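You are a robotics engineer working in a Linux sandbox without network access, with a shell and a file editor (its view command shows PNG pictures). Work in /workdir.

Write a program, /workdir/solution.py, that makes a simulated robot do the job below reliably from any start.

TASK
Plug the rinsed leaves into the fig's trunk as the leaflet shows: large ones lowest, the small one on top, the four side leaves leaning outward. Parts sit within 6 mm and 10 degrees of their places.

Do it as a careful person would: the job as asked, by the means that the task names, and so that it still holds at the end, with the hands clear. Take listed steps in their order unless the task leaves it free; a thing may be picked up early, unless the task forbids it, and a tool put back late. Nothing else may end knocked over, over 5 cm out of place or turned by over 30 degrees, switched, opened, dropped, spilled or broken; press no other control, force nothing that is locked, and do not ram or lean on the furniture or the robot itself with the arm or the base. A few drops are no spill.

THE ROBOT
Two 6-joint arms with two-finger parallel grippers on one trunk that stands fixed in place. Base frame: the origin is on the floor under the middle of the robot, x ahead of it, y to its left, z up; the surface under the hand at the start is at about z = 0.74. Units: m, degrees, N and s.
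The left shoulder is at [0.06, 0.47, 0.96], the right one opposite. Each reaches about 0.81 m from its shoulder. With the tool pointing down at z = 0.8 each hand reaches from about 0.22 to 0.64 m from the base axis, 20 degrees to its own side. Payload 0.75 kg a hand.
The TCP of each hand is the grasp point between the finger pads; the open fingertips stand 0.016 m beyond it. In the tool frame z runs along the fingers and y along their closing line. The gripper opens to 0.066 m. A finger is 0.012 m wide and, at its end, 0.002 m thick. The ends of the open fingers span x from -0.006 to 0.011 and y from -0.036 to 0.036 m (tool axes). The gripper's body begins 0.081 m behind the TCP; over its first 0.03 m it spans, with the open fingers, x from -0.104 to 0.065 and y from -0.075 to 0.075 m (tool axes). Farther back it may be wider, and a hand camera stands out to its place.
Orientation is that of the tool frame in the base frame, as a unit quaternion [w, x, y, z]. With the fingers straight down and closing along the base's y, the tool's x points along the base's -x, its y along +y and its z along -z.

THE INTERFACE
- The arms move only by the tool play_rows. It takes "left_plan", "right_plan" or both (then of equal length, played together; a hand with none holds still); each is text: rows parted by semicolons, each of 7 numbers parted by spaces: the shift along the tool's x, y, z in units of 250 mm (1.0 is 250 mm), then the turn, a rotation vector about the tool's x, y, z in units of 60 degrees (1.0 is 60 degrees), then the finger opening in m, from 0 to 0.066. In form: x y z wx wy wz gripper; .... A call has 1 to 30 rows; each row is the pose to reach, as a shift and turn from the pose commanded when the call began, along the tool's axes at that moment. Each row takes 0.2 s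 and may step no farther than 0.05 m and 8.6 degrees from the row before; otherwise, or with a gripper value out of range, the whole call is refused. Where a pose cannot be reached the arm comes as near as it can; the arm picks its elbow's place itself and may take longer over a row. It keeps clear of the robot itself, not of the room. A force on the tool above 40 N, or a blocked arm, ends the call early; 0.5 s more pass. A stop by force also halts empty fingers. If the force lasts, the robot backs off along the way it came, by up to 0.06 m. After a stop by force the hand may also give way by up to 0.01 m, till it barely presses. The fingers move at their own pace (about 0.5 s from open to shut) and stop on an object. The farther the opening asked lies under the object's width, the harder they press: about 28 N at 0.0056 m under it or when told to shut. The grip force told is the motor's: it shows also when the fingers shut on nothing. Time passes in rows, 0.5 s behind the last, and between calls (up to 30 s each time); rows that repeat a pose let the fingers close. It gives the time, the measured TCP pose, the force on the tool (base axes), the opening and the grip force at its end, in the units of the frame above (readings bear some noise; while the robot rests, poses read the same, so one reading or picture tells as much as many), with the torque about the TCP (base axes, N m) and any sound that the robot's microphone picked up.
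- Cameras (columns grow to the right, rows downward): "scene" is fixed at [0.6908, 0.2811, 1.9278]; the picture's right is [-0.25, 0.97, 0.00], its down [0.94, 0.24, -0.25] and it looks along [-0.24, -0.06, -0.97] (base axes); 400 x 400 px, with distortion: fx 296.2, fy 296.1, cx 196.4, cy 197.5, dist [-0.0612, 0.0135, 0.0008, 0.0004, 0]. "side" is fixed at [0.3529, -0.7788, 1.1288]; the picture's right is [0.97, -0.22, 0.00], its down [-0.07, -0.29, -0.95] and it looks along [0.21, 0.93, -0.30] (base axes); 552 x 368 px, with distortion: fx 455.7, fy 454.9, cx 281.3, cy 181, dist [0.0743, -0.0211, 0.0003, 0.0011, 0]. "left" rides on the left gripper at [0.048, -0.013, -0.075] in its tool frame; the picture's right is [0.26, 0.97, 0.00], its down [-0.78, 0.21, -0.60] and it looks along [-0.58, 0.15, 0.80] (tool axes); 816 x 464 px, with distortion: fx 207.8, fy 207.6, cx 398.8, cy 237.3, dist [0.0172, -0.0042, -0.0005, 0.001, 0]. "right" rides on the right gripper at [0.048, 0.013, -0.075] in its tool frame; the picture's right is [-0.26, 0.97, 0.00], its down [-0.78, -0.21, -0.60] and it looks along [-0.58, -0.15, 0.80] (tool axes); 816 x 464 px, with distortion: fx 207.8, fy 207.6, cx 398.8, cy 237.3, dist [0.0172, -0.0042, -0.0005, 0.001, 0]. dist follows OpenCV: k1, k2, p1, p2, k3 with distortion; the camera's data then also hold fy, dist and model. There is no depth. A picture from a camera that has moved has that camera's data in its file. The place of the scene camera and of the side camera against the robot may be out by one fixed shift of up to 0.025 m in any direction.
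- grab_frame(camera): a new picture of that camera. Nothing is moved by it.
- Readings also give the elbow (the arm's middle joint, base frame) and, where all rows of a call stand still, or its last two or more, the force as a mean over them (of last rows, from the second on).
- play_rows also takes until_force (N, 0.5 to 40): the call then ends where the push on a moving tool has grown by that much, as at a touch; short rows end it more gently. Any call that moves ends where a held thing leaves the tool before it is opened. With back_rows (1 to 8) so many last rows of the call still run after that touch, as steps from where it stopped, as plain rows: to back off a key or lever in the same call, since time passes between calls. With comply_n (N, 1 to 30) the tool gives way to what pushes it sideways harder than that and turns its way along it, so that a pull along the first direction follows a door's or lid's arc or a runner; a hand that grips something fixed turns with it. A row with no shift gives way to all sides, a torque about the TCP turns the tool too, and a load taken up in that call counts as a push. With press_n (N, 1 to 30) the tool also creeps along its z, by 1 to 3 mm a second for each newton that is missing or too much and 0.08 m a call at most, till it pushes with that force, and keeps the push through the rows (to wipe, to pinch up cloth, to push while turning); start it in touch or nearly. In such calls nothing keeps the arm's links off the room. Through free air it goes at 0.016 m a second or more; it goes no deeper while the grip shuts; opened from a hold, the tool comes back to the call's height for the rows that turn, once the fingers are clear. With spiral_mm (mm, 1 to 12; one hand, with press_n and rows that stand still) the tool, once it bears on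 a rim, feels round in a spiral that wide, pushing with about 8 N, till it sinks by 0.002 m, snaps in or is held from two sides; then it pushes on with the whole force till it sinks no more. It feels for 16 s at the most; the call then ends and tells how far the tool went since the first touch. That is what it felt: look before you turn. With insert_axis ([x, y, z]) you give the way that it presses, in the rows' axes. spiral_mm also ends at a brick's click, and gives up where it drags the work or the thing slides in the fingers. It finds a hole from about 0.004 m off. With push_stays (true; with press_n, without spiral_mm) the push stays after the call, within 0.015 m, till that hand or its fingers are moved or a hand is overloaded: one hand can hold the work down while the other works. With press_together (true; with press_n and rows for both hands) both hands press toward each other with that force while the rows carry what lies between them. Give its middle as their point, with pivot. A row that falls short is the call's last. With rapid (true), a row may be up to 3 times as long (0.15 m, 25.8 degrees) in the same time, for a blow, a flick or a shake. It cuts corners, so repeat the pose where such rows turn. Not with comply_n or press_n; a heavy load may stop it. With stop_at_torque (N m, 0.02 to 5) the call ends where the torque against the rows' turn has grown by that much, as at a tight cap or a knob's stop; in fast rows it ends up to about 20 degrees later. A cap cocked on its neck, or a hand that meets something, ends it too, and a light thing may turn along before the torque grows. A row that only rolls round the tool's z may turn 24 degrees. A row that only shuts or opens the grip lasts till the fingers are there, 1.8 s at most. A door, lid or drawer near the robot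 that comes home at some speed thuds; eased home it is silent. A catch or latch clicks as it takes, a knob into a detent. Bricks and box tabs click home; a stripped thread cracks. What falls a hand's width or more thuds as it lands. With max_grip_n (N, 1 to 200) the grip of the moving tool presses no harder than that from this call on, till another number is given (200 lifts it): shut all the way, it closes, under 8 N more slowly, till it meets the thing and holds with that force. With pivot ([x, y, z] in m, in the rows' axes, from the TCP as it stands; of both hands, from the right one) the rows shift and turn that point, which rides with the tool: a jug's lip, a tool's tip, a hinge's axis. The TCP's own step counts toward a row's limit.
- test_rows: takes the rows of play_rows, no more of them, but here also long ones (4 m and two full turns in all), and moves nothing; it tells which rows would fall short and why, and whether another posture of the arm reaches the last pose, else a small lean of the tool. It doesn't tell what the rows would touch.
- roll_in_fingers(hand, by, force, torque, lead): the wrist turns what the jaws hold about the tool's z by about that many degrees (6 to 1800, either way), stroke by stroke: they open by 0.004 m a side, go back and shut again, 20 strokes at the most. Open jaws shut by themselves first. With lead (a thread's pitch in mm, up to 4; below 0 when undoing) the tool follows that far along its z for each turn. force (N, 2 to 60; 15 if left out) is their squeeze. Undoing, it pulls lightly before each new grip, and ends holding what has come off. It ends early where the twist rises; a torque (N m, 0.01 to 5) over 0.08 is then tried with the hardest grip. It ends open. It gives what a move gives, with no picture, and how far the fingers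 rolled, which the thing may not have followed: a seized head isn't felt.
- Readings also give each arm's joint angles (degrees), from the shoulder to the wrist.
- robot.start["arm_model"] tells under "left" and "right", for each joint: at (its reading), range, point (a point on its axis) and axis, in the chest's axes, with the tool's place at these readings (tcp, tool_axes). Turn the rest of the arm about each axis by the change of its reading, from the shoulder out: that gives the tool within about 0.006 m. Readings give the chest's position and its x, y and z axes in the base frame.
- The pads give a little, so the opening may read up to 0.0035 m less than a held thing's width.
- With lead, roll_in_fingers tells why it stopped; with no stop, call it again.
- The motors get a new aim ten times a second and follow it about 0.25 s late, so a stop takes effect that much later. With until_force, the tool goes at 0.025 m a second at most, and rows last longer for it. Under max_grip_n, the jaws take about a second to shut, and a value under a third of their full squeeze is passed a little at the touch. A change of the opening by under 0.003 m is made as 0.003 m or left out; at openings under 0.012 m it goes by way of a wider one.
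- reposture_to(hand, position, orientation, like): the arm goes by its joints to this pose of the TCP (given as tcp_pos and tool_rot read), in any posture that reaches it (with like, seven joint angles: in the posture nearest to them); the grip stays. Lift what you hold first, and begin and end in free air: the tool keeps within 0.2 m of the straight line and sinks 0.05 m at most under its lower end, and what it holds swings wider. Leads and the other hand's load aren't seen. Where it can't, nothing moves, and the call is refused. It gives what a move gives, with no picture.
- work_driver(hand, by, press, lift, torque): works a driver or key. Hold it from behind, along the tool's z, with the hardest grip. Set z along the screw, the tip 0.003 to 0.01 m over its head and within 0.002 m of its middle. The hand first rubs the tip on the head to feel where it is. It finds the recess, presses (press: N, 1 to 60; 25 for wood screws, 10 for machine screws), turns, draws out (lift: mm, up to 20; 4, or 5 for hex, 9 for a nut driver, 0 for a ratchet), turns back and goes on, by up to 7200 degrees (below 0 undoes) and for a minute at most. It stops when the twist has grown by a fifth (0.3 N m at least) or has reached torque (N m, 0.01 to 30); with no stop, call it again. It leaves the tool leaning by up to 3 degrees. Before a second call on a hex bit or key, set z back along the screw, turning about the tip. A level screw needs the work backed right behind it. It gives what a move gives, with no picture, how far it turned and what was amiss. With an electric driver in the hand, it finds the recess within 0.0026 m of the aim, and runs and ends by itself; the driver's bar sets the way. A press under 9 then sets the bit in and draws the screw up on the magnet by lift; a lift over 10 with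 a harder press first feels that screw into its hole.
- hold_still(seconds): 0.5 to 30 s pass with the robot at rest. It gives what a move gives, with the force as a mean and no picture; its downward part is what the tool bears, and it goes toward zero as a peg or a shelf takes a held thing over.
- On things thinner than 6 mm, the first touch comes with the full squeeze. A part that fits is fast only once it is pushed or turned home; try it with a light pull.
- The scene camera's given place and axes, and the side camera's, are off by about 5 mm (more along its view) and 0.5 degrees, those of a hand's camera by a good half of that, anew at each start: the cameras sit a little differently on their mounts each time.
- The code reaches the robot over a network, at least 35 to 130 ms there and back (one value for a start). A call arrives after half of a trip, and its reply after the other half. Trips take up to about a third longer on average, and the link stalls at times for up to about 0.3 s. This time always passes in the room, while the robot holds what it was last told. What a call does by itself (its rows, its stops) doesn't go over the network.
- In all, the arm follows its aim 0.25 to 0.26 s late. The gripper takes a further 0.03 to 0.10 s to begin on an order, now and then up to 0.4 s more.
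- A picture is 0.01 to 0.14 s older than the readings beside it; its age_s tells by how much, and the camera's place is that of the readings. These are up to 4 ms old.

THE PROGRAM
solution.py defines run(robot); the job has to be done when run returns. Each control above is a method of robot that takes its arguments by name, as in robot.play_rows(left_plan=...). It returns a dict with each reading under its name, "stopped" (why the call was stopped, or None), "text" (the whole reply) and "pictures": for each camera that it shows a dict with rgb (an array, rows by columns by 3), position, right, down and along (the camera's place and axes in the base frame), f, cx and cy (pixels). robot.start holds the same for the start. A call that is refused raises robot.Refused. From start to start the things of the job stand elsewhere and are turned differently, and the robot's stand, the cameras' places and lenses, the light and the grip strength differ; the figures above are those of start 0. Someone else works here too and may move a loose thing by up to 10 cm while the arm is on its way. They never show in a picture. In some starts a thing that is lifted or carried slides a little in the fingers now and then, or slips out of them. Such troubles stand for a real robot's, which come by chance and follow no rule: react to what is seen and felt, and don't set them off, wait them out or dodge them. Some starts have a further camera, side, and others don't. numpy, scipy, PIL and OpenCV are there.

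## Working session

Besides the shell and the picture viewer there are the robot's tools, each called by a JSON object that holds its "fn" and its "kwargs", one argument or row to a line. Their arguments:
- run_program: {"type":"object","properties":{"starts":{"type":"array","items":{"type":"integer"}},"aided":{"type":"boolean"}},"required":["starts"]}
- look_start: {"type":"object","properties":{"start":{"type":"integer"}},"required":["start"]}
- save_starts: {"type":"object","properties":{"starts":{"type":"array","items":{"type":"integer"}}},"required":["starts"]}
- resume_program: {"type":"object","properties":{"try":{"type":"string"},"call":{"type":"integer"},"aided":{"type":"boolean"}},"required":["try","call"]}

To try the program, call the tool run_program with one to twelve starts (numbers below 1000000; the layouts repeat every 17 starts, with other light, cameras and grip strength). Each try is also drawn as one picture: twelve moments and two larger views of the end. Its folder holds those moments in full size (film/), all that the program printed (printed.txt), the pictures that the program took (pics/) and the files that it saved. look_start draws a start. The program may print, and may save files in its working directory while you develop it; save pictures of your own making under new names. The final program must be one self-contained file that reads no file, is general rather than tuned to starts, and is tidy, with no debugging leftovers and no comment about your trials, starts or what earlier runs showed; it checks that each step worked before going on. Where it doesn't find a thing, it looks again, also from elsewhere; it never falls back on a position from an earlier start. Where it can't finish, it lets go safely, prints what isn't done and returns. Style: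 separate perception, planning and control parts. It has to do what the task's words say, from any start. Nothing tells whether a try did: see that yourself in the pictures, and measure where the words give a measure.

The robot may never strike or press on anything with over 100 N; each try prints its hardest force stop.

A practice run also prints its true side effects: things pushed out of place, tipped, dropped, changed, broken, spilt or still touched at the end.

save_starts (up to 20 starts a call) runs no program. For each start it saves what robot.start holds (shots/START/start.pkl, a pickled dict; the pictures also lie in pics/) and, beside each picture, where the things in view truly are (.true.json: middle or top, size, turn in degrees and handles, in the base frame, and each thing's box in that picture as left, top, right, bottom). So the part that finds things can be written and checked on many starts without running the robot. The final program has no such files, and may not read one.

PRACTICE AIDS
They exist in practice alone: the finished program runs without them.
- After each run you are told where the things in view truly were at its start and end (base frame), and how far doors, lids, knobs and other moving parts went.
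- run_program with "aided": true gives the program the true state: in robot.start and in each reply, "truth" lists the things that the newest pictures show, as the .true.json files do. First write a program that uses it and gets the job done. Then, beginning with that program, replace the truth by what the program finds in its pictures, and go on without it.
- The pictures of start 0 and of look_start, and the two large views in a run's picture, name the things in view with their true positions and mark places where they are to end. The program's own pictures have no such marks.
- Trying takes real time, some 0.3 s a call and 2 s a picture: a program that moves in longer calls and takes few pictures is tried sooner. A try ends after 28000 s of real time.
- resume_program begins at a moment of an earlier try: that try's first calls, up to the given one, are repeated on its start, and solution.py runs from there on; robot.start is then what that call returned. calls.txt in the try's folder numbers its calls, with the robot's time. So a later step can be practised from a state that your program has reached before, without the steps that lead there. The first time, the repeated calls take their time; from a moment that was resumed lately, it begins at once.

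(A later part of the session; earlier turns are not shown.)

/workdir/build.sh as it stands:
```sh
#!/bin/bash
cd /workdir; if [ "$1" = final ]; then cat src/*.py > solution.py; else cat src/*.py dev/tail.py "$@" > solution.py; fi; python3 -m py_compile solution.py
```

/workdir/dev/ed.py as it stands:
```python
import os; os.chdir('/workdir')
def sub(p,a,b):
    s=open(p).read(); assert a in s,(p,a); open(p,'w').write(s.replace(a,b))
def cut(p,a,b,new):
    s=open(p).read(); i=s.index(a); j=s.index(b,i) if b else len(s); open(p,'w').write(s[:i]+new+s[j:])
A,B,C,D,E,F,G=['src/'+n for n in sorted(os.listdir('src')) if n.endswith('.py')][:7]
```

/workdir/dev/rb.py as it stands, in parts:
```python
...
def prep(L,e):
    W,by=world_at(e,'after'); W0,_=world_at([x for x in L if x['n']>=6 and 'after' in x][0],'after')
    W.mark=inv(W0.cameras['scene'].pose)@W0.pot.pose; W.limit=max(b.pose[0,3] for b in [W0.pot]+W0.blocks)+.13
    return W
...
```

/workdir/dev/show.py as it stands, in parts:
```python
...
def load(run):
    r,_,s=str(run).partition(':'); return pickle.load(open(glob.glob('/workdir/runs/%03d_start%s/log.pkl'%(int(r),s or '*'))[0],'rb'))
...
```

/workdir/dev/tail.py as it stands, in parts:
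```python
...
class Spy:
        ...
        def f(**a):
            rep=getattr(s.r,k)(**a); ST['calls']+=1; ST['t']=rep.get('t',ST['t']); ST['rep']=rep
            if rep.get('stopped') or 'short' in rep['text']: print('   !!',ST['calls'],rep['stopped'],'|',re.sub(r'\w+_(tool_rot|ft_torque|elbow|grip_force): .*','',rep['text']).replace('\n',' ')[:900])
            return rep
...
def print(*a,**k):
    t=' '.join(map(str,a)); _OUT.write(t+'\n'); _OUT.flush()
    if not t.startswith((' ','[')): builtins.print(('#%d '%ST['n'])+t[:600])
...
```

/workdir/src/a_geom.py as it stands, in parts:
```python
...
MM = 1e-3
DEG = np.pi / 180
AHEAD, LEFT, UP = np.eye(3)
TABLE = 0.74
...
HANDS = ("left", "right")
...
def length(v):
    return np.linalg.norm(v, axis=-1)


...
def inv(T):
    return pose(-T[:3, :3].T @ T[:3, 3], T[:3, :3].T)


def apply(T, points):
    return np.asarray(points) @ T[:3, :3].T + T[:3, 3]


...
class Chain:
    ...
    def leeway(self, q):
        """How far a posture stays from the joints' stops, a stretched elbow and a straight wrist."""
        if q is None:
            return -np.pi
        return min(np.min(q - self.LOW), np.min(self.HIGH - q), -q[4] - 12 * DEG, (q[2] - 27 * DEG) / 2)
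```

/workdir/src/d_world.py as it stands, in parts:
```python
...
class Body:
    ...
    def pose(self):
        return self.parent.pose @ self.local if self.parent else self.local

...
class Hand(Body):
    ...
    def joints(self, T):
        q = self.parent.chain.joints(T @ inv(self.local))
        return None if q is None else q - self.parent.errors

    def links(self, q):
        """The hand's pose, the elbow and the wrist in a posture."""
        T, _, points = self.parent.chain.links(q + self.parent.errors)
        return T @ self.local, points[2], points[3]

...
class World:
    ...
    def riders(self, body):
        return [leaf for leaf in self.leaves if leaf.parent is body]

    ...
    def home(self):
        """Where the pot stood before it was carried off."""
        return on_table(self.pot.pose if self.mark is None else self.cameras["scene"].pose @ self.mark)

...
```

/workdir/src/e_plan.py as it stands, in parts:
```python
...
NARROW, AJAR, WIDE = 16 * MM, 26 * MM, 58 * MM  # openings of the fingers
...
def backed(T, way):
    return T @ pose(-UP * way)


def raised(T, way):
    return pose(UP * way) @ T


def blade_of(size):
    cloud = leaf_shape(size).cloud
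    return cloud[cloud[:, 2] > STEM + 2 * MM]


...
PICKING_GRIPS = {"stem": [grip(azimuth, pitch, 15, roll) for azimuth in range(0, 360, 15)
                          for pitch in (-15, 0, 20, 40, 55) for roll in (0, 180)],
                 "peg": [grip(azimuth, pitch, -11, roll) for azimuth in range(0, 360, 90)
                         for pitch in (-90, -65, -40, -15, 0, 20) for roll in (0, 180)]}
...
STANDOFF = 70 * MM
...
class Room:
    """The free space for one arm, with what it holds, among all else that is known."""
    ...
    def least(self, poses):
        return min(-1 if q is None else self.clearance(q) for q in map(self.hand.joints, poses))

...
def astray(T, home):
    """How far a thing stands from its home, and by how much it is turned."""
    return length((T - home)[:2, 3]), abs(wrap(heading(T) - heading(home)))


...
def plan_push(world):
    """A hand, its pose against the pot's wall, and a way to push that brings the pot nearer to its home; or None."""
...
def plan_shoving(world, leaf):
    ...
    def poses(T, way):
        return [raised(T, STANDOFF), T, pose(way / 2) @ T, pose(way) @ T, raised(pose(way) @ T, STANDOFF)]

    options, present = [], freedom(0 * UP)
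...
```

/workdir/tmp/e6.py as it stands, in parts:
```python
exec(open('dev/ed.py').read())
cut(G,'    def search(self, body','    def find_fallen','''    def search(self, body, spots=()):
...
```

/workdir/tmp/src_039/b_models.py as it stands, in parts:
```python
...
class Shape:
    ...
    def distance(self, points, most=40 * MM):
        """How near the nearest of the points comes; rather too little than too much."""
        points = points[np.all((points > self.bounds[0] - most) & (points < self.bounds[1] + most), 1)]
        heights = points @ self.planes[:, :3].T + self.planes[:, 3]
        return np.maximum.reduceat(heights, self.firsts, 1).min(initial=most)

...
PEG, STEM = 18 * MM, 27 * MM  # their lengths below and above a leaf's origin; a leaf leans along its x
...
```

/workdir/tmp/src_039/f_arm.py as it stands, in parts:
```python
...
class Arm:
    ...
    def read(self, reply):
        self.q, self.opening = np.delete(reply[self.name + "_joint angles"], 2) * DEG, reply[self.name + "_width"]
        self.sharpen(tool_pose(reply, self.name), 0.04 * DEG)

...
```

View /workdir/runs/041_start88/film.png

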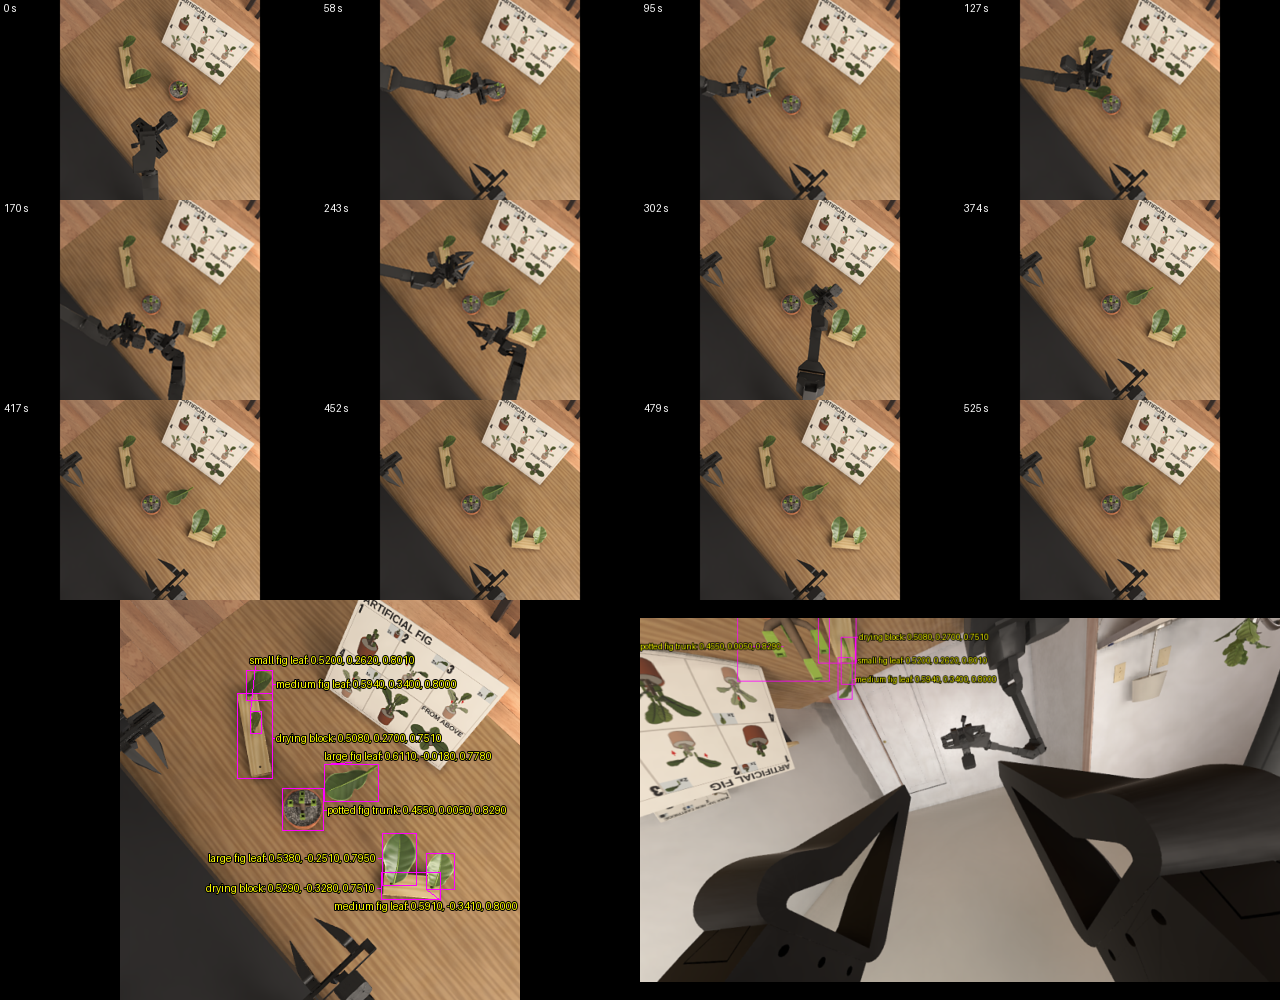

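```bash
cd /workdir; sed -n 326,340p runs/041_start88/trace.txt | cut -c1-150; cat > tmp/s23.py <<'EOF'
exec(open('/workdir/dev/rb.py').read().split("def build")[0])
D=load('41:88'); L=D['log']; E={e['n']:e for e in L}; M=D['moves']
W=prep(L,E[74]); q=E[74]['q']['right']; k=[i for i,m in enumerate(M) if m[0]=='right' and np.abs(m[1]-q).max()<.004][0]
h=W.hands['right']; sb=[W.blocks[1],*W.riders(W.blocks[1])]
r=Room(W,'right',NARROW,[b for b in W.bodies if b not in sb])
for m in M[k-1:k+7]:
    pp=[m[1]]+list(m[2]); print(m[0],len(m[2]),np.round(m[3]/DEG),np.round(h.links(m[3])[0][:3,3],3))
    if m[0]=='right':
        for a,b in zip(pp,pp[1:]):
            o=[]
            for x in np.linspace(a,b,14 if np.abs(a-b).max()>.3 else 3):
                T,el,wr=h.links(x); off=r.cloud-el; f=wr-el; bes=off-np.clip(off@f/(f@f),0,1)[:,None]*f
                o.append('%d/%d'%(r.shapes[0].distance(apply(inv(T),r.cloud),.1)*1e3,length(bes).min()*1e3-35))
            print('    ',' '.join(o))
leaf=W.leaves[0]; print(apply(leaf.pose,[[0,0,-PEG],[0,0,0],[0,0,STEM]]),W.limit)
EOF
python tmp/s23.py; python dev/show.py 41:88 74,75 0.8 400
```

```text
[c209 t417 r614 cpu146] pick_up large leaf of the long block
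[c209 t417 r614 cpu146] find_fallen large leaf of the long block
   #73 s sees large leaf : True n74 s0.93 m0 [ 0.1  0.  -0.6 -0.5 -1.6 -0.1]
 [c210 t417 r618 cpu149] view right
   #74 r sees large leaf : True n185 s0.94 m0 [-2.6  2.4  0.6  1.5  1.2 -1.6]
[c212 t425 r629 cpu156] shove large leaf of the long block right
 [c212 t425 r629 cpu156] travel right
 [c212 t425 r629 cpu156] rest left
   #75 r sees large leaf : True n195 s0.90 m0 [ 1.6 -1.6  0.1  0.2 -1.   0.7]
    glide r [-3.2  4.3 -0.5  0.5] F [-0. -1.  3.]
    glide r [ 6.1 -5.   2.9  0.7] F [-8. -7.  5.]
    glide r [-1.2 -0.2 -7.7  0.8] F [ 2.  2. -4.]
 [c217 t446 r639 cpu157] rest right
[c218 t452 r641 cpu157] survey 
   #76 s sees pot: True n108 s0.86 m0 [-0.   0.   0.1  0.  -0.   0. ]
right 1 [  34.   43.   74. -157.  -25.   66.] [ 0.57 -0.09  0.86]
     100/391 100/373 100/356 100/338 100/320 100/301 100/283 100/264 100/247 92/230 73/208 56/186 41/165 30/144
right 2 [  30.   53.   56. -159.  -39.  113.] [ 0.61 -0.09  0.84]
     29/143 31/147 34/153 36/158 38/163 41/169 45/174 48/180 50/186 56/192 61/198 67/204 72/211 78/217
     78/217 42/167 6/116
right 3 [  31.   60.   58. -154.  -31.  108.] [ 0.6  -0.09  0.76]
     6/116 -2/105 -9/93
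     -9/93 -14/82 -5/71
     -5/71 2/59 1/48
right 3 [  36.   66.   45. -163.  -35.  121.] [ 0.6  -0.04  0.77]
     5/48 13/49 18/51
     18/51 22/54 25/57
     25/57 29/62 33/67
right 3 [  36.   59.   46. -166.  -41.  124.] [ 0.59 -0.03  0.83]
     29/65 23/75 26/85
     26/85 32/95 38/106
     38/106 45/116 51/127
right 2 [ 14. -19. 140. -91. -72.  60.] [ 0.27 -0.22  1.08]
     48/121 38/135 34/153 53/173 61/194 64/216 75/233 98/249 100/267 100/286 100/305 100/325 100/345 100/364
     100/364 100/366 100/368 100/370 100/372 100/374 100/376 100/378 100/380 100/382 100/384 100/386 100/388 100/390
right 1 [  28.   52.   58. -137.  -42.  101.] [ 0.6  -0.08  0.86]
     100/392 100/373 100/354 100/334 100/314 100/293 100/272 100/251 87/231 75/211 63/191 49/173 32/150 15/124
right 1 [ 15. -19. 140. -91. -72.  59.] [ 0.27 -0.22  1.08]
     15/124 31/149 49/172 61/190 74/209 86/229 98/249 100/270 100/291 100/311 100/332 100/351 100/371 100/390
[[ 0.69 -0.06  0.79]
 [ 0.68 -0.06  0.77]
 [ 0.66 -0.06  0.75]] 0.7410698481211861
```

View /workdir/tmp/a.png

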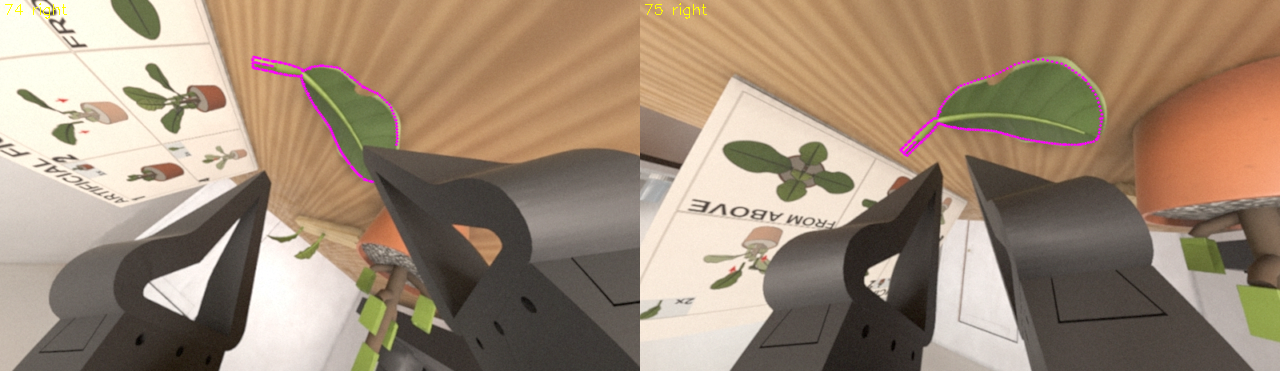

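```bash
cd /workdir; cat > tmp/s24.py <<'EOF'
exec(open('/workdir/dev/rb.py').read().split("def build")[0])
D=load('41:88'); L=D['log']; E={e['n']:e for e in L}
W=prep(L,E[65]); leaf=W.leaves[0]; W.lost.discard(leaf); T=leaf.pose; hands=W.hands; blade=apply(T,blade_of('large'))
print(T.round(3), W.limit)
rooms = {name: Room(W, name, NARROW + 4 * MM, [leaf, *hands.values()], [blade]) for name in HANDS}
def poses(G): return [backed(T @ G, STANDOFF), backed(T @ G, 30 * MM), T @ G, raised(T @ G, 50 * MM)]
out=[]
for name in HANDS:
    for part,grips in PICKING_GRIPS.items():
        for G in grips:
            qs=[hands[name].joints(p) for p in poses(G)]
            lee=min(hands[name].parent.chain.leeway(q) for q in qs)/DEG
            if lee>-8: 
                r=rooms[name]; P=T@G; out.append((round(r.least(poses(G)[:3])*1e3,1),round(lee,1),name,part,ap(P),np.round(qs[2]/DEG).astype(int).tolist(),'z %.0f'%((apply(P,r.hull)[:,2].min()-TABLE)*1e3)))
for o in sorted(out,reverse=True)[:25]: print(o)
EOF
python tmp/s24.py
```

```text
[[-0.81  0.22 -0.55  0.67]
 [ 0.17  0.97  0.14 -0.06]
 [ 0.56  0.02 -0.83  0.78]
 [ 0.    0.    0.    1.  ]] 0.7410698481211861
(np.float64(1.7), np.float64(-2.7), 'right', 'stem', (6, 33), [41, 73, 40, 114, -32, -86], 'z 12')
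(np.float64(-5.7), np.float64(-0.2), 'right', 'stem', (23, 29), [37, 67, 56, 73, -12, -47], 'z 3')
(np.float64(-6.5), np.float64(-4.7), 'right', 'stem', (6, 33), [42, 75, 36, 117, -35, 90], 'z -6')
(np.float64(-7.2), np.float64(0.0), 'right', 'stem', (38, 23), [32, 67, 59, -23, -15, 46], 'z -7')
(np.float64(-7.2), np.float64(-0.9), 'right', 'stem', (29, 42), [35, 68, 44, 169, -19, -143], 'z 13')
(np.float64(-8.7), np.float64(1.3), 'right', 'stem', (29, 42), [35, 68, 43, 165, -22, 41], 'z 13')
(np.float64(-13.9), np.float64(2.3), 'right', 'stem', (46, 36), [30, 68, 49, -126, -16, 147], 'z 12')
(np.float64(-13.9), np.float64(0.3), 'right', 'stem', (46, 36), [31, 67, 50, -132, -15, -26], 'z 6')
(np.float64(-15.7), np.float64(2.0), 'right', 'stem', (23, 29), [38, 67, 54, 83, -14, 124], 'z -16')
(np.float64(-27.8), np.float64(-3.2), 'right', 'stem', (60, 28), [25, 73, 43, -102, -31, 119], 'z 3')
(np.float64(-28.0), np.float64(-1.6), 'right', 'stem', (60, 28), [26, 72, 45, -102, -29, -61], 'z -11')
(np.float64(-28.6), np.float64(-3.9), 'right', 'stem', (16, 10), [40, 74, 55, 41, -36, -15], 'z -29')
(np.float64(-28.9), np.float64(-1.8), 'right', 'stem', (38, 23), [33, 67, 60, -16, -13, -141], 'z -29')
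(np.float64(-32.5), np.float64(-2.2), 'right', 'stem', (52, 15), [27, 72, 54, -54, -30, 73], 'z -19')
(np.float64(-36.6), np.float64(-4.3), 'right', 'stem', (29, 4), [35, 74, 58, 8, -38, 18], 'z -37')
(np.float64(-45.4), np.float64(-1.1), 'right', 'stem', (52, 15), [28, 71, 56, -51, -29, -110], 'z -45')
(np.float64(-65.1), np.float64(-4.7), 'right', 'stem', (16, 10), [41, 75, 53, 46, -36, 161], 'z -65')
(np.float64(-74.9), np.float64(-4.3), 'right', 'stem', (29, 4), [36, 74, 58, 12, -38, -166], 'z -75')
```

```bash
cd /workdir; cat > tmp/e7.py <<'EOF'
exec(open('dev/ed.py').read())
sub(E,'''        return [raised(T, STANDOFF), T, pose(way / 2) @ T, pose(way) @ T, raised(pose(way) @ T, STANDOFF)]
''','''        return [pose(way * share + UP * STANDOFF * height) @ T
                for share, height in ((0, 1), (0, 0.6), (0, 0.3), (0, 0), (0.5, 0), (1, 0), (1, 0.3), (1, 0.6), (1, 1))]
''')
EOF
python tmp/e7.py; awk 'length>120' src/*.py; cat > tmp/s25.py <<'EOF'
exec(open('/workdir/dev/rb.py').read().split("def build")[0])
for d in sorted(glob.glob('/workdir/runs/0[34][890]_start*')):
    if '030_' in d: continue
    L=pickle.load(open(d+'/log.pkl','rb'))['log']
    for e in L:
        if 'after' in e and [b[0] for b in e['after']['b']].count('pot')==5 and e['name']=='scene':
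            W=prep(L,e)
            if astray(W.pot.pose,W.home())[0]>.04 and (o:=plan_push(W)):
                r=Room(W,o[0],WIDE,[W.pot,*W.hands.values()]); print(d[-3:],[round(r.least([backed(o[1],w*MM)])*1e3) for w in (70,52,35,17,0)],end=' | ')
            break
EOF
python tmp/s25.py
```

```text
100 [31, 31, 27, 22, 16] | 101 [14, 29, 29, 20, 11] | 102 [37, 25, 20, 15, 11] | 103 [10, 2, 0, 5, 8] | 104 [20, 16, 10, 9, 8] | 105 [34, 37, 29, 20, 11] | 106 [38, 39, 32, 29, 21] | 107 [8, 7, 7, 9, 11] | 108 [16, 8, 4, 9, 8] | 109 [36, 37, 29, 20, 15] | 110 [12, 26, 28, 27, 21] | t99 [13, 28, 29, 20, 11] | 101 [18, 33, 29, 20, 11] | 111 [7, 2, 5, 8, 8] | 112 [22, 32, 30, 23, 16] | 113 [22, 16, 10, 9, 9] | 114 [40, 28, 23, 18, 14] | 115 [31, 24, 16, 11, 11] | 116 [9, 9, 10, 15, 17] | 117 [18, 11, 6, -1, 8] | 118 [12, 27, 29, 20, 11] | 119 [19, 15, 8, 7, 8] | 120 [35, 24, 20, 15, 10] | 121 [31, 24, 16, 14, 10] | 112 [40, 37, 29, 20, 17] | 113 [30, 22, 20, 13, 8] | 114 [34, 26, 21, 15, 11] | 123 [40, 37, 29, 20, 17] | 124 [10, 2, 0, 5, 8] | 125 [20, 13, 7, 9, 8] | 126 [35, 37, 29, 20, 15] | 127 [34, 34, 30, 26, 17] | 128 [13, 29, 29, 20, 11] | 129 [21, 36, 29, 20, 11] | t96 [13, 13, 13, 15, 18] | 
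```

```bash
cd /workdir; ./build.sh
```

```text
(no output)
```

{"fn": "run_program", "kwargs": {
  "starts": [122,130,131,132,133,134,135,136,137,138,139,140]
}}

```text
start 122: the program ran to its end; ended at 889 s after 579 calls; force stops 0; side effects: none; picture: runs/042_start122/film.png
truly, at the start (base frame, m): potted fig trunk middle [0.611, -0.035, 0.829], turned -116.0 degrees; medium fig leaf middle [0.594, 0.341, 0.8], turned -31.0 degrees; small fig leaf middle [0.52, 0.262, 0.801], turned -31.0 degrees; large fig leaf middle [0.503, 0.15, 0.795], turned -31.0 degrees; large fig leaf middle [0.571, -0.225, 0.795], turned 24.0 degrees; medium fig leaf middle [0.596, -0.329, 0.8], turned 24.0 degrees; drying block middle [0.54, -0.297, 0.751], turned -66.0 degrees
truly, at the end (base frame, m): potted fig trunk middle [0.61, -0.029, 0.829], turned -117.0 degrees; medium fig leaf middle [0.551, 0.0, 0.923], turned 153.0 degrees; small fig leaf middle [0.597, -0.022, 0.957], turned 153.0 degrees; large fig leaf middle [0.571, -0.106, 0.891], turned -117.0 degrees; large fig leaf middle [0.649, 0.048, 0.891], turned 63.0 degrees; medium fig leaf middle [0.669, -0.058, 0.923], turned -27.0 degrees; drying block middle [0.508, 0.269, 0.751], turned -121.0 degrees; drying block middle [0.54, -0.297, 0.751], turned -65.0 degrees
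#264 undone [] back True [5. 0.] END calls 579 pics 264 t 888.9 real 1618 cpu 170

start 130: the program ran to its end; ended at 765 s after 513 calls; force stops 0; side effects: none; picture: runs/042_start130/film.png
truly, at the start (base frame, m): potted fig trunk middle [0.583, -0.018, 0.829], turned -104.0 degrees; medium fig leaf middle [0.486, 0.242, 0.8], turned -27.0 degrees; small fig leaf middle [0.418, 0.159, 0.801], turned -27.0 degrees; large fig leaf middle [0.411, 0.045, 0.795], turned -27.0 degrees; large fig leaf middle [0.499, -0.191, 0.795], turned -11.0 degrees; medium fig leaf middle [0.458, -0.29, 0.8], turned -11.0 degrees; drying block middle [0.405, 0.165, 0.751], turned -117.0 degrees; drying block middle [0.432, -0.231, 0.751], turned -101.0 degrees
truly, at the end (base frame, m): potted fig trunk middle [0.579, -0.011, 0.829], turned -104.0 degrees; medium fig leaf middle [0.515, 0.003, 0.923], turned 166.0 degrees; small fig leaf middle [0.565, -0.005, 0.957], turned 166.0 degrees; large fig leaf middle [0.6, 0.073, 0.891], turned 76.0 degrees; large fig leaf middle [0.557, -0.094, 0.891], turned -104.0 degrees; medium fig leaf middle [0.642, -0.028, 0.923], turned -14.0 degrees; drying block middle [0.405, 0.165, 0.751], turned -116.0 degrees; drying block middle [0.43, -0.233, 0.751], turned -101.0 degrees
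#242 undone [] back True [8. 0.] END calls 513 pics 242 t 764.8 real 1434 cpu 142

start 131: the program ran to its end; ended at 791 s after 494 calls; force stops 0; side effects: none; picture: runs/042_start131/film.png
truly, at the start (base frame, m): potted fig trunk middle [0.628, -0.093, 0.829], turned -60.0 degrees; medium fig leaf middle [0.518, 0.262, 0.8], turned -6.0 degrees; small fig leaf middle [0.483, 0.16, 0.801], turned -6.0 degrees; large fig leaf middle [0.515, 0.051, 0.795], turned -6.0 degrees; large fig leaf middle [0.48, -0.251, 0.795], turned -33.0 degrees; medium fig leaf middle [0.405, -0.328, 0.8], turned -33.0 degrees; drying block middle [0.403, -0.263, 0.751], turned -123.0 degrees
truly, at the end (base frame, m): potted fig trunk middle [0.623, -0.095, 0.829], turned -60.0 degrees; medium fig leaf middle [0.679, -0.061, 0.923], turned 30.0 degrees; small fig leaf middle [0.635, -0.086, 0.957], turned 30.0 degrees; large fig leaf middle [0.58, -0.019, 0.891], turned 120.0 degrees; large fig leaf middle [0.667, -0.169, 0.891], turned -60.0 degrees; medium fig leaf middle [0.566, -0.128, 0.923], turned -150.0 degrees; drying block middle [0.403, -0.264, 0.751], turned -123.0 degrees; drying block middle [0.468, 0.163, 0.751], turned -97.0 degrees
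#227 undone [] back True [5. 1.] END calls 494 pics 227 t 791.0 real 1405 cpu 146

start 132: the program ran to its end; ended at 915 s after 633 calls; force stops 0; side effects: none; picture: runs/042_start132/film.png
truly, at the start (base frame, m): potted fig trunk middle [0.642, -0.076, 0.829], turned -97.0 degrees; medium fig leaf middle [0.512, 0.307, 0.8], turned -7.0 degrees; small fig leaf middle [0.475, 0.206, 0.801], turned -7.0 degrees; large fig leaf middle [0.505, 0.096, 0.795], turned -7.0 degrees; large fig leaf middle [0.587, -0.256, 0.795], turned 10.0 degrees; medium fig leaf middle [0.584, -0.363, 0.8], turned 10.0 degrees; drying block middle [0.461, 0.208, 0.751], turned -97.0 degrees; drying block middle [0.539, -0.317, 0.751], turned -80.0 degrees
truly, at the end (base frame, m): potted fig trunk middle [0.631, -0.092, 0.829], turned -93.0 degrees; medium fig leaf middle [0.696, -0.097, 0.923], turned -3.0 degrees; small fig leaf middle [0.616, -0.091, 0.957], turned 177.0 degrees; large fig leaf middle [0.634, -0.005, 0.891], turned 87.0 degrees; large fig leaf middle [0.626, -0.178, 0.891], turned -93.0 degrees; medium fig leaf middle [0.565, -0.087, 0.923], turned 177.0 degrees; drying block middle [0.46, 0.208, 0.751], turned -97.0 degrees; drying block middle [0.539, -0.318, 0.751], turned -80.0 degrees
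#283 undone [] back True [20.  4.] END calls 633 pics 283 t 914.7 real 1616 cpu 175

start 133: the program ran to its end; ended at 859 s after 591 calls; force stops 0; side effects: none; picture: runs/042_start133/film.png
truly, at the start (base frame, m): potted fig trunk middle [0.613, -0.089, 0.829], turned -113.0 degrees; medium fig leaf middle [0.455, 0.26, 0.8], turned 25.0 degrees; small fig leaf middle [0.479, 0.155, 0.801], turned 25.0 degrees; large fig leaf middle [0.563, 0.078, 0.795], turned 25.0 degrees; large fig leaf middle [0.604, -0.287, 0.795], turned -25.0 degrees; medium fig leaf middle [0.541, -0.373, 0.8], turned -25.0 degrees; drying block middle [0.466, 0.149, 0.751], turned -65.0 degrees; drying block middle [0.529, -0.31, 0.751], turned -115.0 degrees
truly, at the end (base frame, m): potted fig trunk middle [0.609, -0.078, 0.829], turned -117.0 degrees; medium fig leaf middle [0.55, -0.05, 0.923], turned 153.0 degrees; small fig leaf middle [0.595, -0.074, 0.957], turned 153.0 degrees; large fig leaf middle [0.568, -0.154, 0.891], turned -117.0 degrees; large fig leaf middle [0.648, -0.001, 0.891], turned 63.0 degrees; medium fig leaf middle [0.669, -0.106, 0.923], turned -27.0 degrees; drying block middle [0.464, 0.15, 0.751], turned -65.0 degrees; drying block middle [0.529, -0.31, 0.751], turned -115.0 degrees
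#59 Trying again: there is no free way for the left arm.
#60 Trying again: there is no free way for the left arm.
#61 Trying again: there is no free way for the left arm.
#62 Trying again: there is no free way for the left arm.
#63 Trying again: there is no free way for the left arm.
#64 Trying again: there is no free way for the left arm.
#65 Trying again: there is no free way for the left arm.
#66 Trying again: there is no free way for the left arm.
#67 Trying again: there is no free way for the left arm.
#68 Trying again: there is no free way for the left arm.
#69 Trying again: there is no free way for the left arm.
#257 undone [] back True [13.  2.] END calls 591 pics 257 t 858.8 real 1549 cpu 161

start 134: the program ran to its end; ended at 850 s after 574 calls; force stops 0; side effects: none; picture: runs/042_start134/film.png
truly, at the start (base frame, m): potted fig trunk middle [0.614, -0.071, 0.829], turned -116.0 degrees; medium fig leaf middle [0.447, 0.284, 0.8], turned 23.0 degrees; small fig leaf middle [0.466, 0.178, 0.801], turned 23.0 degrees; large fig leaf middle [0.547, 0.098, 0.795], turned 23.0 degrees; large fig leaf middle [0.585, -0.223, 0.795], turned -29.0 degrees; medium fig leaf middle [0.517, -0.305, 0.8], turned -29.0 degrees; drying block middle [0.453, 0.172, 0.751], turned -67.0 degrees; drying block middle [0.509, -0.241, 0.751], turned -119.0 degrees
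truly, at the end (base frame, m): potted fig trunk middle [0.589, -0.057, 0.829], turned -129.0 degrees; medium fig leaf middle [0.538, -0.015, 0.923], turned 141.0 degrees; small fig leaf middle [0.577, -0.048, 0.957], turned 141.0 degrees; large fig leaf middle [0.642, 0.012, 0.891], turned 51.0 degrees; large fig leaf middle [0.536, -0.125, 0.891], turned -129.0 degrees; medium fig leaf middle [0.638, -0.1, 0.923], turned -39.0 degrees; drying block middle [0.451, 0.174, 0.751], turned -67.0 degrees; drying block middle [0.509, -0.242, 0.751], turned -119.0 degrees
#268 undone [] back True [29. 11.] END calls 574 pics 268 t 850.4 real 1578 cpu 167

start 135: the program ran to its end; ended at 875 s after 563 calls; force stops 0; side effects: none; picture: runs/042_start135/film.png
truly, at the start (base frame, m): potted fig trunk middle [0.597, -0.082, 0.829], turned -116.0 degrees; medium fig leaf middle [0.489, 0.326, 0.8], turned -25.0 degrees; small fig leaf middle [0.423, 0.241, 0.801], turned -25.0 degrees; large fig leaf middle [0.419, 0.127, 0.795], turned -25.0 degrees; large fig leaf middle [0.543, -0.305, 0.795], turned 32.0 degrees; medium fig leaf middle [0.582, -0.405, 0.8], turned 32.0 degrees; drying block middle [0.41, 0.247, 0.751], turned -115.0 degrees; drying block middle [0.522, -0.381, 0.751], turned -58.0 degrees
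truly, at the end (base frame, m): potted fig trunk middle [0.574, -0.086, 0.829], turned -124.0 degrees; medium fig leaf middle [0.518, -0.051, 0.923], turned 146.0 degrees; small fig leaf middle [0.562, -0.078, 0.957], turned 146.0 degrees; large fig leaf middle [0.622, -0.014, 0.891], turned 56.0 degrees; large fig leaf middle [0.525, -0.157, 0.891], turned -124.0 degrees; medium fig leaf middle [0.629, -0.121, 0.923], turned -34.0 degrees; drying block middle [0.411, 0.245, 0.751], turned -115.0 degrees
#255 undone [] back True [24.  6.] END calls 563 pics 255 t 874.6 real 1508 cpu 156

start 136: the program ran to its end; ended at 776 s after 521 calls; force stops 0; side effects: none; picture: runs/042_start136/film.png
truly, at the start (base frame, m): potted fig trunk middle [0.593, -0.051, 0.829], turned -85.0 degrees; medium fig leaf middle [0.523, 0.287, 0.8], turned 10.0 degrees; small fig leaf middle [0.518, 0.18, 0.801], turned 10.0 degrees; large fig leaf middle [0.579, 0.084, 0.795], turned 10.0 degrees; large fig leaf middle [0.521, -0.213, 0.795], turned 1.0 degrees; medium fig leaf middle [0.501, -0.318, 0.8], turned 1.0 degrees; drying block middle [0.463, -0.266, 0.751], turned -89.0 degrees; drying block middle [0.504, 0.177, 0.751], turned -80.0 degrees
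truly, at the end (base frame, m): potted fig trunk middle [0.595, -0.057, 0.829], turned -86.0 degrees; medium fig leaf middle [0.66, -0.054, 0.923], turned 4.0 degrees; small fig leaf middle [0.609, -0.057, 0.957], turned 4.0 degrees; large fig leaf middle [0.587, 0.029, 0.891], turned 94.0 degrees; large fig leaf middle [0.602, -0.143, 0.891], turned -86.0 degrees; medium fig leaf middle [0.529, -0.062, 0.923], turned -176.0 degrees; drying block middle [0.463, -0.266, 0.751], turned -89.0 degrees; drying block middle [0.504, 0.178, 0.751], turned -80.0 degrees
#233 undone [] back True [6. 0.] END calls 521 pics 233 t 775.6 real 1451 cpu 145

start 137: the program ran to its end; ended at 788 s after 523 calls; force stops 0; side effects: none; picture: runs/042_start137/film.png
truly, at the start (base frame, m): potted fig trunk middle [0.585, -0.07, 0.829], turned -76.0 degrees; medium fig leaf middle [0.498, 0.267, 0.8], turned 18.0 degrees; small fig leaf middle [0.508, 0.16, 0.801], turned 18.0 degrees; large fig leaf middle [0.582, 0.073, 0.795], turned 18.0 degrees; large fig leaf middle [0.479, -0.225, 0.795], turned 20.0 degrees; medium fig leaf middle [0.494, -0.331, 0.8], turned 20.0 degrees; drying block middle [0.442, -0.294, 0.751], turned -70.0 degrees; drying block middle [0.494, 0.156, 0.751], turned -72.0 degrees
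truly, at the end (base frame, m): potted fig trunk middle [0.584, -0.076, 0.829], turned -73.0 degrees; medium fig leaf middle [0.647, -0.058, 0.923], turned 17.0 degrees; small fig leaf middle [0.599, -0.074, 0.957], turned 17.0 degrees; large fig leaf middle [0.558, 0.006, 0.891], turned 107.0 degrees; large fig leaf middle [0.611, -0.158, 0.891], turned -73.0 degrees; medium fig leaf middle [0.522, -0.096, 0.923], turned -163.0 degrees; drying block middle [0.442, -0.293, 0.751], turned -70.0 degrees; drying block middle [0.494, 0.156, 0.751], turned -72.0 degrees
#241 undone [] back True [7. 0.] END calls 523 pics 241 t 788.3 real 1453 cpu 157

start 138: the program ran to its end; ended at 890 s after 583 calls; force stops 0; side effects: none; picture: runs/042_start138/film.png
truly, at the start (base frame, m): potted fig trunk middle [0.595, -0.037, 0.829], turned -77.0 degrees; medium fig leaf middle [0.443, 0.304, 0.8], turned 9.0 degrees; small fig leaf middle [0.437, 0.197, 0.801], turned 9.0 degrees; large fig leaf middle [0.498, 0.1, 0.795], turned 9.0 degrees; large fig leaf middle [0.482, -0.195, 0.795], turned 19.0 degrees; medium fig leaf middle [0.496, -0.301, 0.8], turned 19.0 degrees; drying block middle [0.423, 0.194, 0.751], turned -81.0 degrees; drying block middle [0.444, -0.264, 0.751], turned -71.0 degrees
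truly, at the end (base frame, m): potted fig trunk middle [0.596, -0.041, 0.829], turned -77.0 degrees; medium fig leaf middle [0.66, -0.027, 0.923], turned 13.0 degrees; small fig leaf middle [0.61, -0.039, 0.957], turned 13.0 degrees; large fig leaf middle [0.574, 0.043, 0.891], turned 103.0 degrees; large fig leaf middle [0.617, -0.125, 0.891], turned -77.0 degrees; medium fig leaf middle [0.532, -0.056, 0.923], turned -167.0 degrees; drying block middle [0.444, -0.263, 0.751], turned -71.0 degrees; drying block middle [0.421, 0.195, 0.751], turned -81.0 degrees
#258 undone [] back True [4. 0.] END calls 583 pics 258 t 890.0 real 1569 cpu 151

start 139: the program ran to its end; ended at 4204 s after 3059 calls; force stops 1, the hardest at 40 N; side effects: none; picture: runs/042_start139/film.png
truly, at the start (base frame, m): potted fig trunk middle [0.611, -0.035, 0.829], turned -116.0 degrees; medium fig leaf middle [0.594, 0.34, 0.8], turned -31.0 degrees; small fig leaf middle [0.52, 0.262, 0.801], turned -31.0 degrees; large fig leaf middle [0.503, 0.15, 0.795], turned -31.0 degrees; large fig leaf middle [0.571, -0.225, 0.795], turned 24.0 degrees; medium fig leaf middle [0.596, -0.329, 0.8], turned 24.0 degrees
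truly, at the end (base frame, m): potted fig trunk middle [0.58, -0.063, 0.829], turned -123.0 degrees; medium fig leaf middle [0.525, -0.028, 0.923], turned 147.0 degrees; small fig leaf middle [0.336, 0.077, 0.743], turned 69.0 degrees; large fig leaf middle [0.625, 0.01, 0.891], turned 57.0 degrees; large fig leaf middle [0.533, -0.136, 0.891], turned -123.0 degrees; medium fig leaf middle [0.369, -0.077, 0.744], turned 90.0 degrees; drying block middle [0.508, 0.27, 0.751], turned -120.0 degrees; drying block middle [0.54, -0.297, 0.751], turned -66.0 degrees
#12 Trying again: the pot is not where it was expected.
#275 Trying again: no grip on the medium leaf of the short block serves for plugging it in.
#378 Trying again: no grip on the medium leaf of the short block serves for plugging it in.
#483 Trying again: no grip on the medium leaf of the short block serves for plugging it in.
#592 Trying again: no grip on the medium leaf of the short block serves for plugging it in.
#605 Trying again: the grip on the medium leaf of the short block left no room for the other hand.
#611 Trying again: the right arm was stopped: stopped in row 5 (right hand): the force on the tool passed its limit at 40 N (the readings are from after the stop); the commanded pose is now the measured one.
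#726 Trying again: no grip on the medium leaf of the short block serves for plugging it in.
#829 Trying again: no grip on the medium leaf of the short block serves for plugging it in.
#938 Trying again: no grip on the medium leaf of the short block serves for plugging it in.
#1060 Trying again: no grip on the small leaf of the long block serves for plugging it in.
#1165 Trying again: no grip on the small leaf of the long block serves for plugging it in.
#1274 Trying again: no grip on the small leaf of the long block serves for plugging it in.
#1375 Trying again: no grip on the small leaf of the long block serves for plugging it in.
#1409 Trying again: the pot can be neither pushed nor carried back.
#1410 Trying again: the pot can be neither pushed nor carried back.
#1411 Trying again: the pot can be neither pushed nor carried back.
#1412 Trying again: the pot can be neither pushed nor carried back.
#1413 Trying again: the pot can be neither pushed nor carried back.
#1414 Trying again: the pot can be neither pushed nor carried back.
#1415 Trying again: the pot can be neither pushed nor carried back.
#1416 Trying again: the pot can be neither pushed nor carried back.
#1417 Trying again: the pot can be neither pushed nor carried back.
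#1418 Trying again: the pot can be neither pushed nor carried back.
#1419 Trying again: the pot can be neither pushed nor carried back.
#1420 Trying again: the pot can be neither pushed nor carried back.
#1422 undone ['medium leaf of the short block', 'small leaf of the long block'] back False [ 41. 174.] END calls 3059 pics 1422 t 4204.3 real 5403 cpu 824

start 140: the program ran to its end; ended at 878 s after 573 calls; force stops 0; side effects: none; picture: runs/042_start140/film.png
truly, at the start (base frame, m): potted fig trunk middle [0.605, -0.067, 0.829], turned -124.0 degrees; medium fig leaf middle [0.534, 0.294, 0.8], turned -10.0 degrees; small fig leaf middle [0.494, 0.194, 0.801], turned -10.0 degrees; large fig leaf middle [0.52, 0.083, 0.795], turned -10.0 degrees; large fig leaf middle [0.564, -0.269, 0.795], turned -28.0 degrees; medium fig leaf middle [0.496, -0.352, 0.8], turned -28.0 degrees; drying block middle [0.488, -0.288, 0.751], turned -118.0 degrees
truly, at the end (base frame, m): potted fig trunk middle [0.604, -0.083, 0.829], turned -110.0 degrees; medium fig leaf middle [0.542, -0.062, 0.923], turned 160.0 degrees; small fig leaf middle [0.59, -0.078, 0.957], turned 160.0 degrees; large fig leaf middle [0.632, -0.001, 0.891], turned 70.0 degrees; large fig leaf middle [0.574, -0.164, 0.891], turned -110.0 degrees; medium fig leaf middle [0.665, -0.106, 0.923], turned -20.0 degrees; drying block middle [0.478, 0.196, 0.751], turned -99.0 degrees; drying block middle [0.486, -0.29, 0.751], turned -118.0 degrees
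#261 undone [] back True [16. 15.] END calls 573 pics 261 t 877.5 real 1561 cpu 160
```

```bash
cd /workdir; sed -n 8,75p runs/042_start139/trace.txt | cut -c1-170; echo ......; grep -n -B12 -A3 "no free way" runs/042_start133/trace.txt | head -24 | cut -c1-150;  grep -n -A32 "#69 s sees pot" runs/042_start133/trace.txt | cut -c1-150
```

```text
    grip r 0.016 -> 0.0162
   #4 r sees right hand: True n163 s0.95 m0 [ 0.   0.  -0.1 -0.  -0.  -0. ]
[c10 t16 r21 cpu3] survey 
 [c11 t16 r22 cpu3] rest left
 [c11 t16 r22 cpu3] rest right
   #5 s sees pot: True n114 s0.73 m0 [ 0.6  0.2  7.  -0.1  0.4 -0.3]
   #5 s sees long block: True n242 s0.88 m1 [ 0.1  0.1 -0.3 -0.1 -0.4  0. ]
   #5 s sees short block: True n194 s0.85 m0 [ 0.1  0.   1.6 -0.2  0.2  0. ]
[c11 t16 r97 cpu18] plant large leaf of the long block
[c11 t16 r163 cpu31] carry_pot 
 [c11 t16 r163 cpu31] rest right
 [c11 t16 r163 cpu31] take left pot pot
 [c11 t16 r163 cpu31] travel left
   #6 l sees pot: True n332 s0.82 m1 [  2.5 -14.4   1.7  -2.6   0.6   1.3]
    glide l [-0.2 -0.1  2.1  0.4] F [-5.  7.  2.]
    settle [-0.2 -0.1  2.1  0.4] x1 [0.  0.5 0.9 0.5]
   #7 l sees pot: True n328 s0.86 m0 [ 0.4  0.2 -0.   0.1 -0.2 -0.1]
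    glide l [-0.2  0.3  2.2  0.1] F [-6.  7.  3.]
    settle [-0.2  0.3  2.2  0.1] x1 [-0.2  0.4  1.1  0.4]
   #8 l sees pot: True n324 s0.81 m0 [-0.   0.4  0.1  0.2 -0.1  0. ]
    glide l [0.6 0.3 1.7 0.2] F [-6.  6.  3.]
   #9 l sees pot: True n309 s0.88 m0 [ 0.2  0.1  0.3 -0.  -0.1 -0.1]
    settle [0.9 0.4 1.9 0.2] x1 [0.5 0.7 0.6 0.4]
   #10 l sees pot: True n314 s0.87 m0 [ 0.   0.3 -0.4  0.  -0.1 -0. ]
    settle [0.9 0.5 1.  0.3] x1 [ 0.1 -0.6  0.9  0.6]
   #11 l sees pot: True n321 s0.88 m0 [ 0.2 -0.2  0.1 -0.  -0.   0. ]
    grip l 0 -> 0.0118
    glide l [0.9 0.2 1.6 0.6] F [-4.  5.  7.]
    skim [[0, 3, 5, 6, 7, 6, 4, 2, 1, -1, 0], [12, 12, 9, 4, 1, 2, 4, 6, 7, 10, -11]] [11.8  7.7 -0.4  2.7]
 [c37 t77 r239 cpu33] let_go left
    grip l 0.026000000000000002 -> 0.0258
    glide l [-0.2 -0.  -1.5  0.4] F [ 3. -5. -4.]
    glide l [ 0.2  0.4 -0.4  0.2] F [ 4. -5. -4.]
   #12 l sees pot: False n367 s0.18 m5 [-10.   -8.   13.1  -0.1   2.1  -5.1]
Trying again: the pot is not where it was expected.
[c41 t84 r245 cpu34] recover 
 [c41 t84 r245 cpu34] withdraw left
 [c41 t84 r245 cpu34] rest left
 [c43 t90 r247 cpu34] withdraw right
 [c43 t90 r247 cpu34] rest right
 [c44 t91 r247 cpu34] withdraw left
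 [c44 t91 r247 cpu34] rest left
 [c45 t91 r248 cpu34] withdraw right
 [c45 t91 r248 cpu34] rest right
[c46 t92 r248 cpu34] survey 
   #13 s sees pot: False n133 s0.00 m0 [-0.3  0.3 -0.  -0.   0.  -0. ]
   #13 s sees long block: True n246 s0.89 m0 [ 0.3  0.2 -0.5 -0.  -0.2  0. ]
   #13 s sees short block: True n190 s0.84 m0 [-0.1 -0.   0.4 -0.1  0.1 -0. ]
 [c47 t92 r249 cpu34] rest left
 [c47 t92 r249 cpu34] rest right
   #13 s sees pot: False n133 s0.00 m0 [-0.   0.2 -0.  -0.   0.  -0. ]
   #13 s sees pot: True n117 s0.70 m0 [-0.4 -0.2  0.2  0.1 -0.1  2.2]
[c47 t92 r254 cpu39] plant large leaf of the long block
[c47 t92 r267 cpu49] draw large leaf of the long block
 [c47 t92 r267 cpu49] take left large leaf of the long block long block
 [c47 t92 r267 cpu49] travel left
   #14 l sees long block: True n499 s0.88 m0 [-0.6 -1.9  1.1  0.3 -0.   0.2]
    glide l [-0.9  0.3 -1.8  0.3] F [-3.  2.  2.]
    settle [-0.9  0.3 -1.8  0.3] x1 [-0.2 -0.1 -1.1  0.2]
   #15 l sees long block: True n481 s0.85 m0 [ 0.2 -0.1 -0.1 -0.   0.1 -0. ]
    glide l [ 0.5  0.3 -1.6  0.3] F [-2.  2.  3.]
   #16 l sees long block: True n467 s0.84 m0 [-0.4  0.3  0.3  0.2  0.1 -0. ]
    glide l [-0.6  0.4 -1.5  0.3] F [-3.  2.  4.]
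   #17 l sees long block: True n463 s0.86 m0 [-0.  -0.   0.1 -0.   0.2 -0. ]
    settle [-0.3  0.2 -1.6  0.3] x1 [ 0.2  0.4 -1.2  0.4]
   #18 l sees long block: True n466 s0.88 m1 [-0.  -0.1 -0.2 -0.2  0.1  0. ]
    settle [ 0.3  0.3 -1.3  0.6] x1 [ 0.9  0.  -0.2  0.8]
   #19 l sees long block: True n471 s0.89 m0 [-0.1  0.2  0.1 -0.   0.   0. ]
......
191-   #57 l sees pot: True n358 s0.96 m0 [-0.7 -1.1 -0.6  0.1 -0.2 -0. ]
192-   #57 l sees large leaf : True n95 s0.70 WIDE(0.57) m3 [ 1.4  1.1  0.9  5.8 -3.4  5.6]
193-   #58 r sees pot: True n355 s0.93 m3 [-0.1  1.2 -0.2  0.6 -0.5  0.1]
194-   #58 r sees large leaf : True n96 s0.68 m3 [ 0.6 -0.4  3.1 -0.4  0.5 -1.7]
195-[c133 t217 r482 cpu56] survey 
196-   #59 s sees pot: True n181 s0.73 m2 [1.4 0.5 0.2 0.4 0.2 0.6]
197-   #59 s sees long block: True n217 s0.78 m0 [-0.4 -0.2  1.  -0.  -0.1 -0.1]
198-   #59 s sees short block: True n187 s0.89 m0 [-0.2 -0.   0.4 -0.   0.1 -0. ]
199-[c134 t217 r484 cpu57] plant large leaf of the long block
200- [c134 t217 r484 cpu57] take left large leaf of the long block pot
201- [c134 t217 r484 cpu57] travel left
202- [c134 t217 r484 cpu57] rest right
203:Trying again: there is no free way for the left arm.
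204-[c135 t223 r488 cpu57] recover 
205- [c135 t223 r488 cpu57] withdraw left
206- [c135 t223 r488 cpu57] rest left
--
209- [c138 t230 r492 cpu58] withdraw left
210- [c138 t230 r492 cpu58] rest left
211- [c139 t230 r493 cpu58] withdraw right
212- [c139 t230 r493 cpu58] rest right
213-[c140 t231 r493 cpu58] survey 
214-   #60 s sees pot: True n186 s0.73 m2 [-0.5  0.6  0.1  0.3  0.1  0.2]
215-   #60 s sees long block: True n210 s0.83 m0 [-0.2 -0.1  0.4  0.   0.  -0.1]
376:   #69 s sees pot: True n180 s0.77 m0 [0.  0.  0.1 0.  0.  0. ]
377-   #69 s sees long block: True n222 s0.84 m0 [-0.  -0.   0.1 -0.   0.  -0. ]
378-   #69 s sees short block: True n198 s0.89 m0 [-0.  0. -0. -0.  0.  0.]
379-[c186 t264 r525 cpu63] plant large leaf of the long block
380- [c186 t264 r525 cpu63] take left large leaf of the long block pot
381- [c186 t264 r525 cpu63] travel left
382- [c186 t264 r525 cpu63] rest right
383-Trying again: there is no free way for the left arm.
384-[c186 t264 r525 cpu63] recover 
385- [c186 t264 r525 cpu63] withdraw left
386- [c186 t264 r525 cpu63] rest left
387- [c187 t265 r525 cpu63] withdraw right
388- [c187 t265 r525 cpu63] rest right
389- [c188 t266 r526 cpu63] withdraw left
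390- [c188 t266 r526 cpu63] rest left
391- [c189 t266 r526 cpu63] withdraw right
392- [c189 t266 r526 cpu63] rest right
393-[c190 t267 r527 cpu63] survey 
394-   #70 s sees pot: True n181 s0.77 m0 [0.  0.  0.1 0.  0.  0. ]
395-   #70 s sees long block: True n221 s0.83 m0 [-0.  -0.   0.1 -0.   0.  -0. ]
396-   #70 s sees short block: True n200 s0.88 m0 [ 0.  0. -0.  0.  0.  0.]
397-[c191 t267 r528 cpu64] plant large leaf of the short block
398-[c191 t267 r528 cpu64] draw large leaf of the short block
399- [c191 t267 r528 cpu64] take right large leaf of the short block short block
400- [c191 t267 r528 cpu64] travel right
401-   #71 r sees short block: True n322 s0.91 m0 [ 4.4 -0.2  4.8 -1.  -1.5 -0.2]
402-    glide r [-0.2 -0.4 -1.1  0.2] F [-3. -2.  3.]
403-   #72 r sees short block: True n349 s0.87 m0 [-0.3 -0.2  0.7  0.1 -0.   0.1]
404-    glide r [ 0.8 -0.5 -1.2  0.3] F [-4. -2.  4.]
405-   #73 r sees short block: True n319 s0.84 m0 [-0.3 -0.1  0.3  0.   0.   0.1]
406-    glide r [0.6 0.2 0.6 0.2] F [-4. -3.  3.]
407-   #74 r sees short block: True n299 s0.80 m0 [ 0.  -0.1  0.3  0.1  0.1  0.1]
408-    grip r 0 -> 0.0069
```

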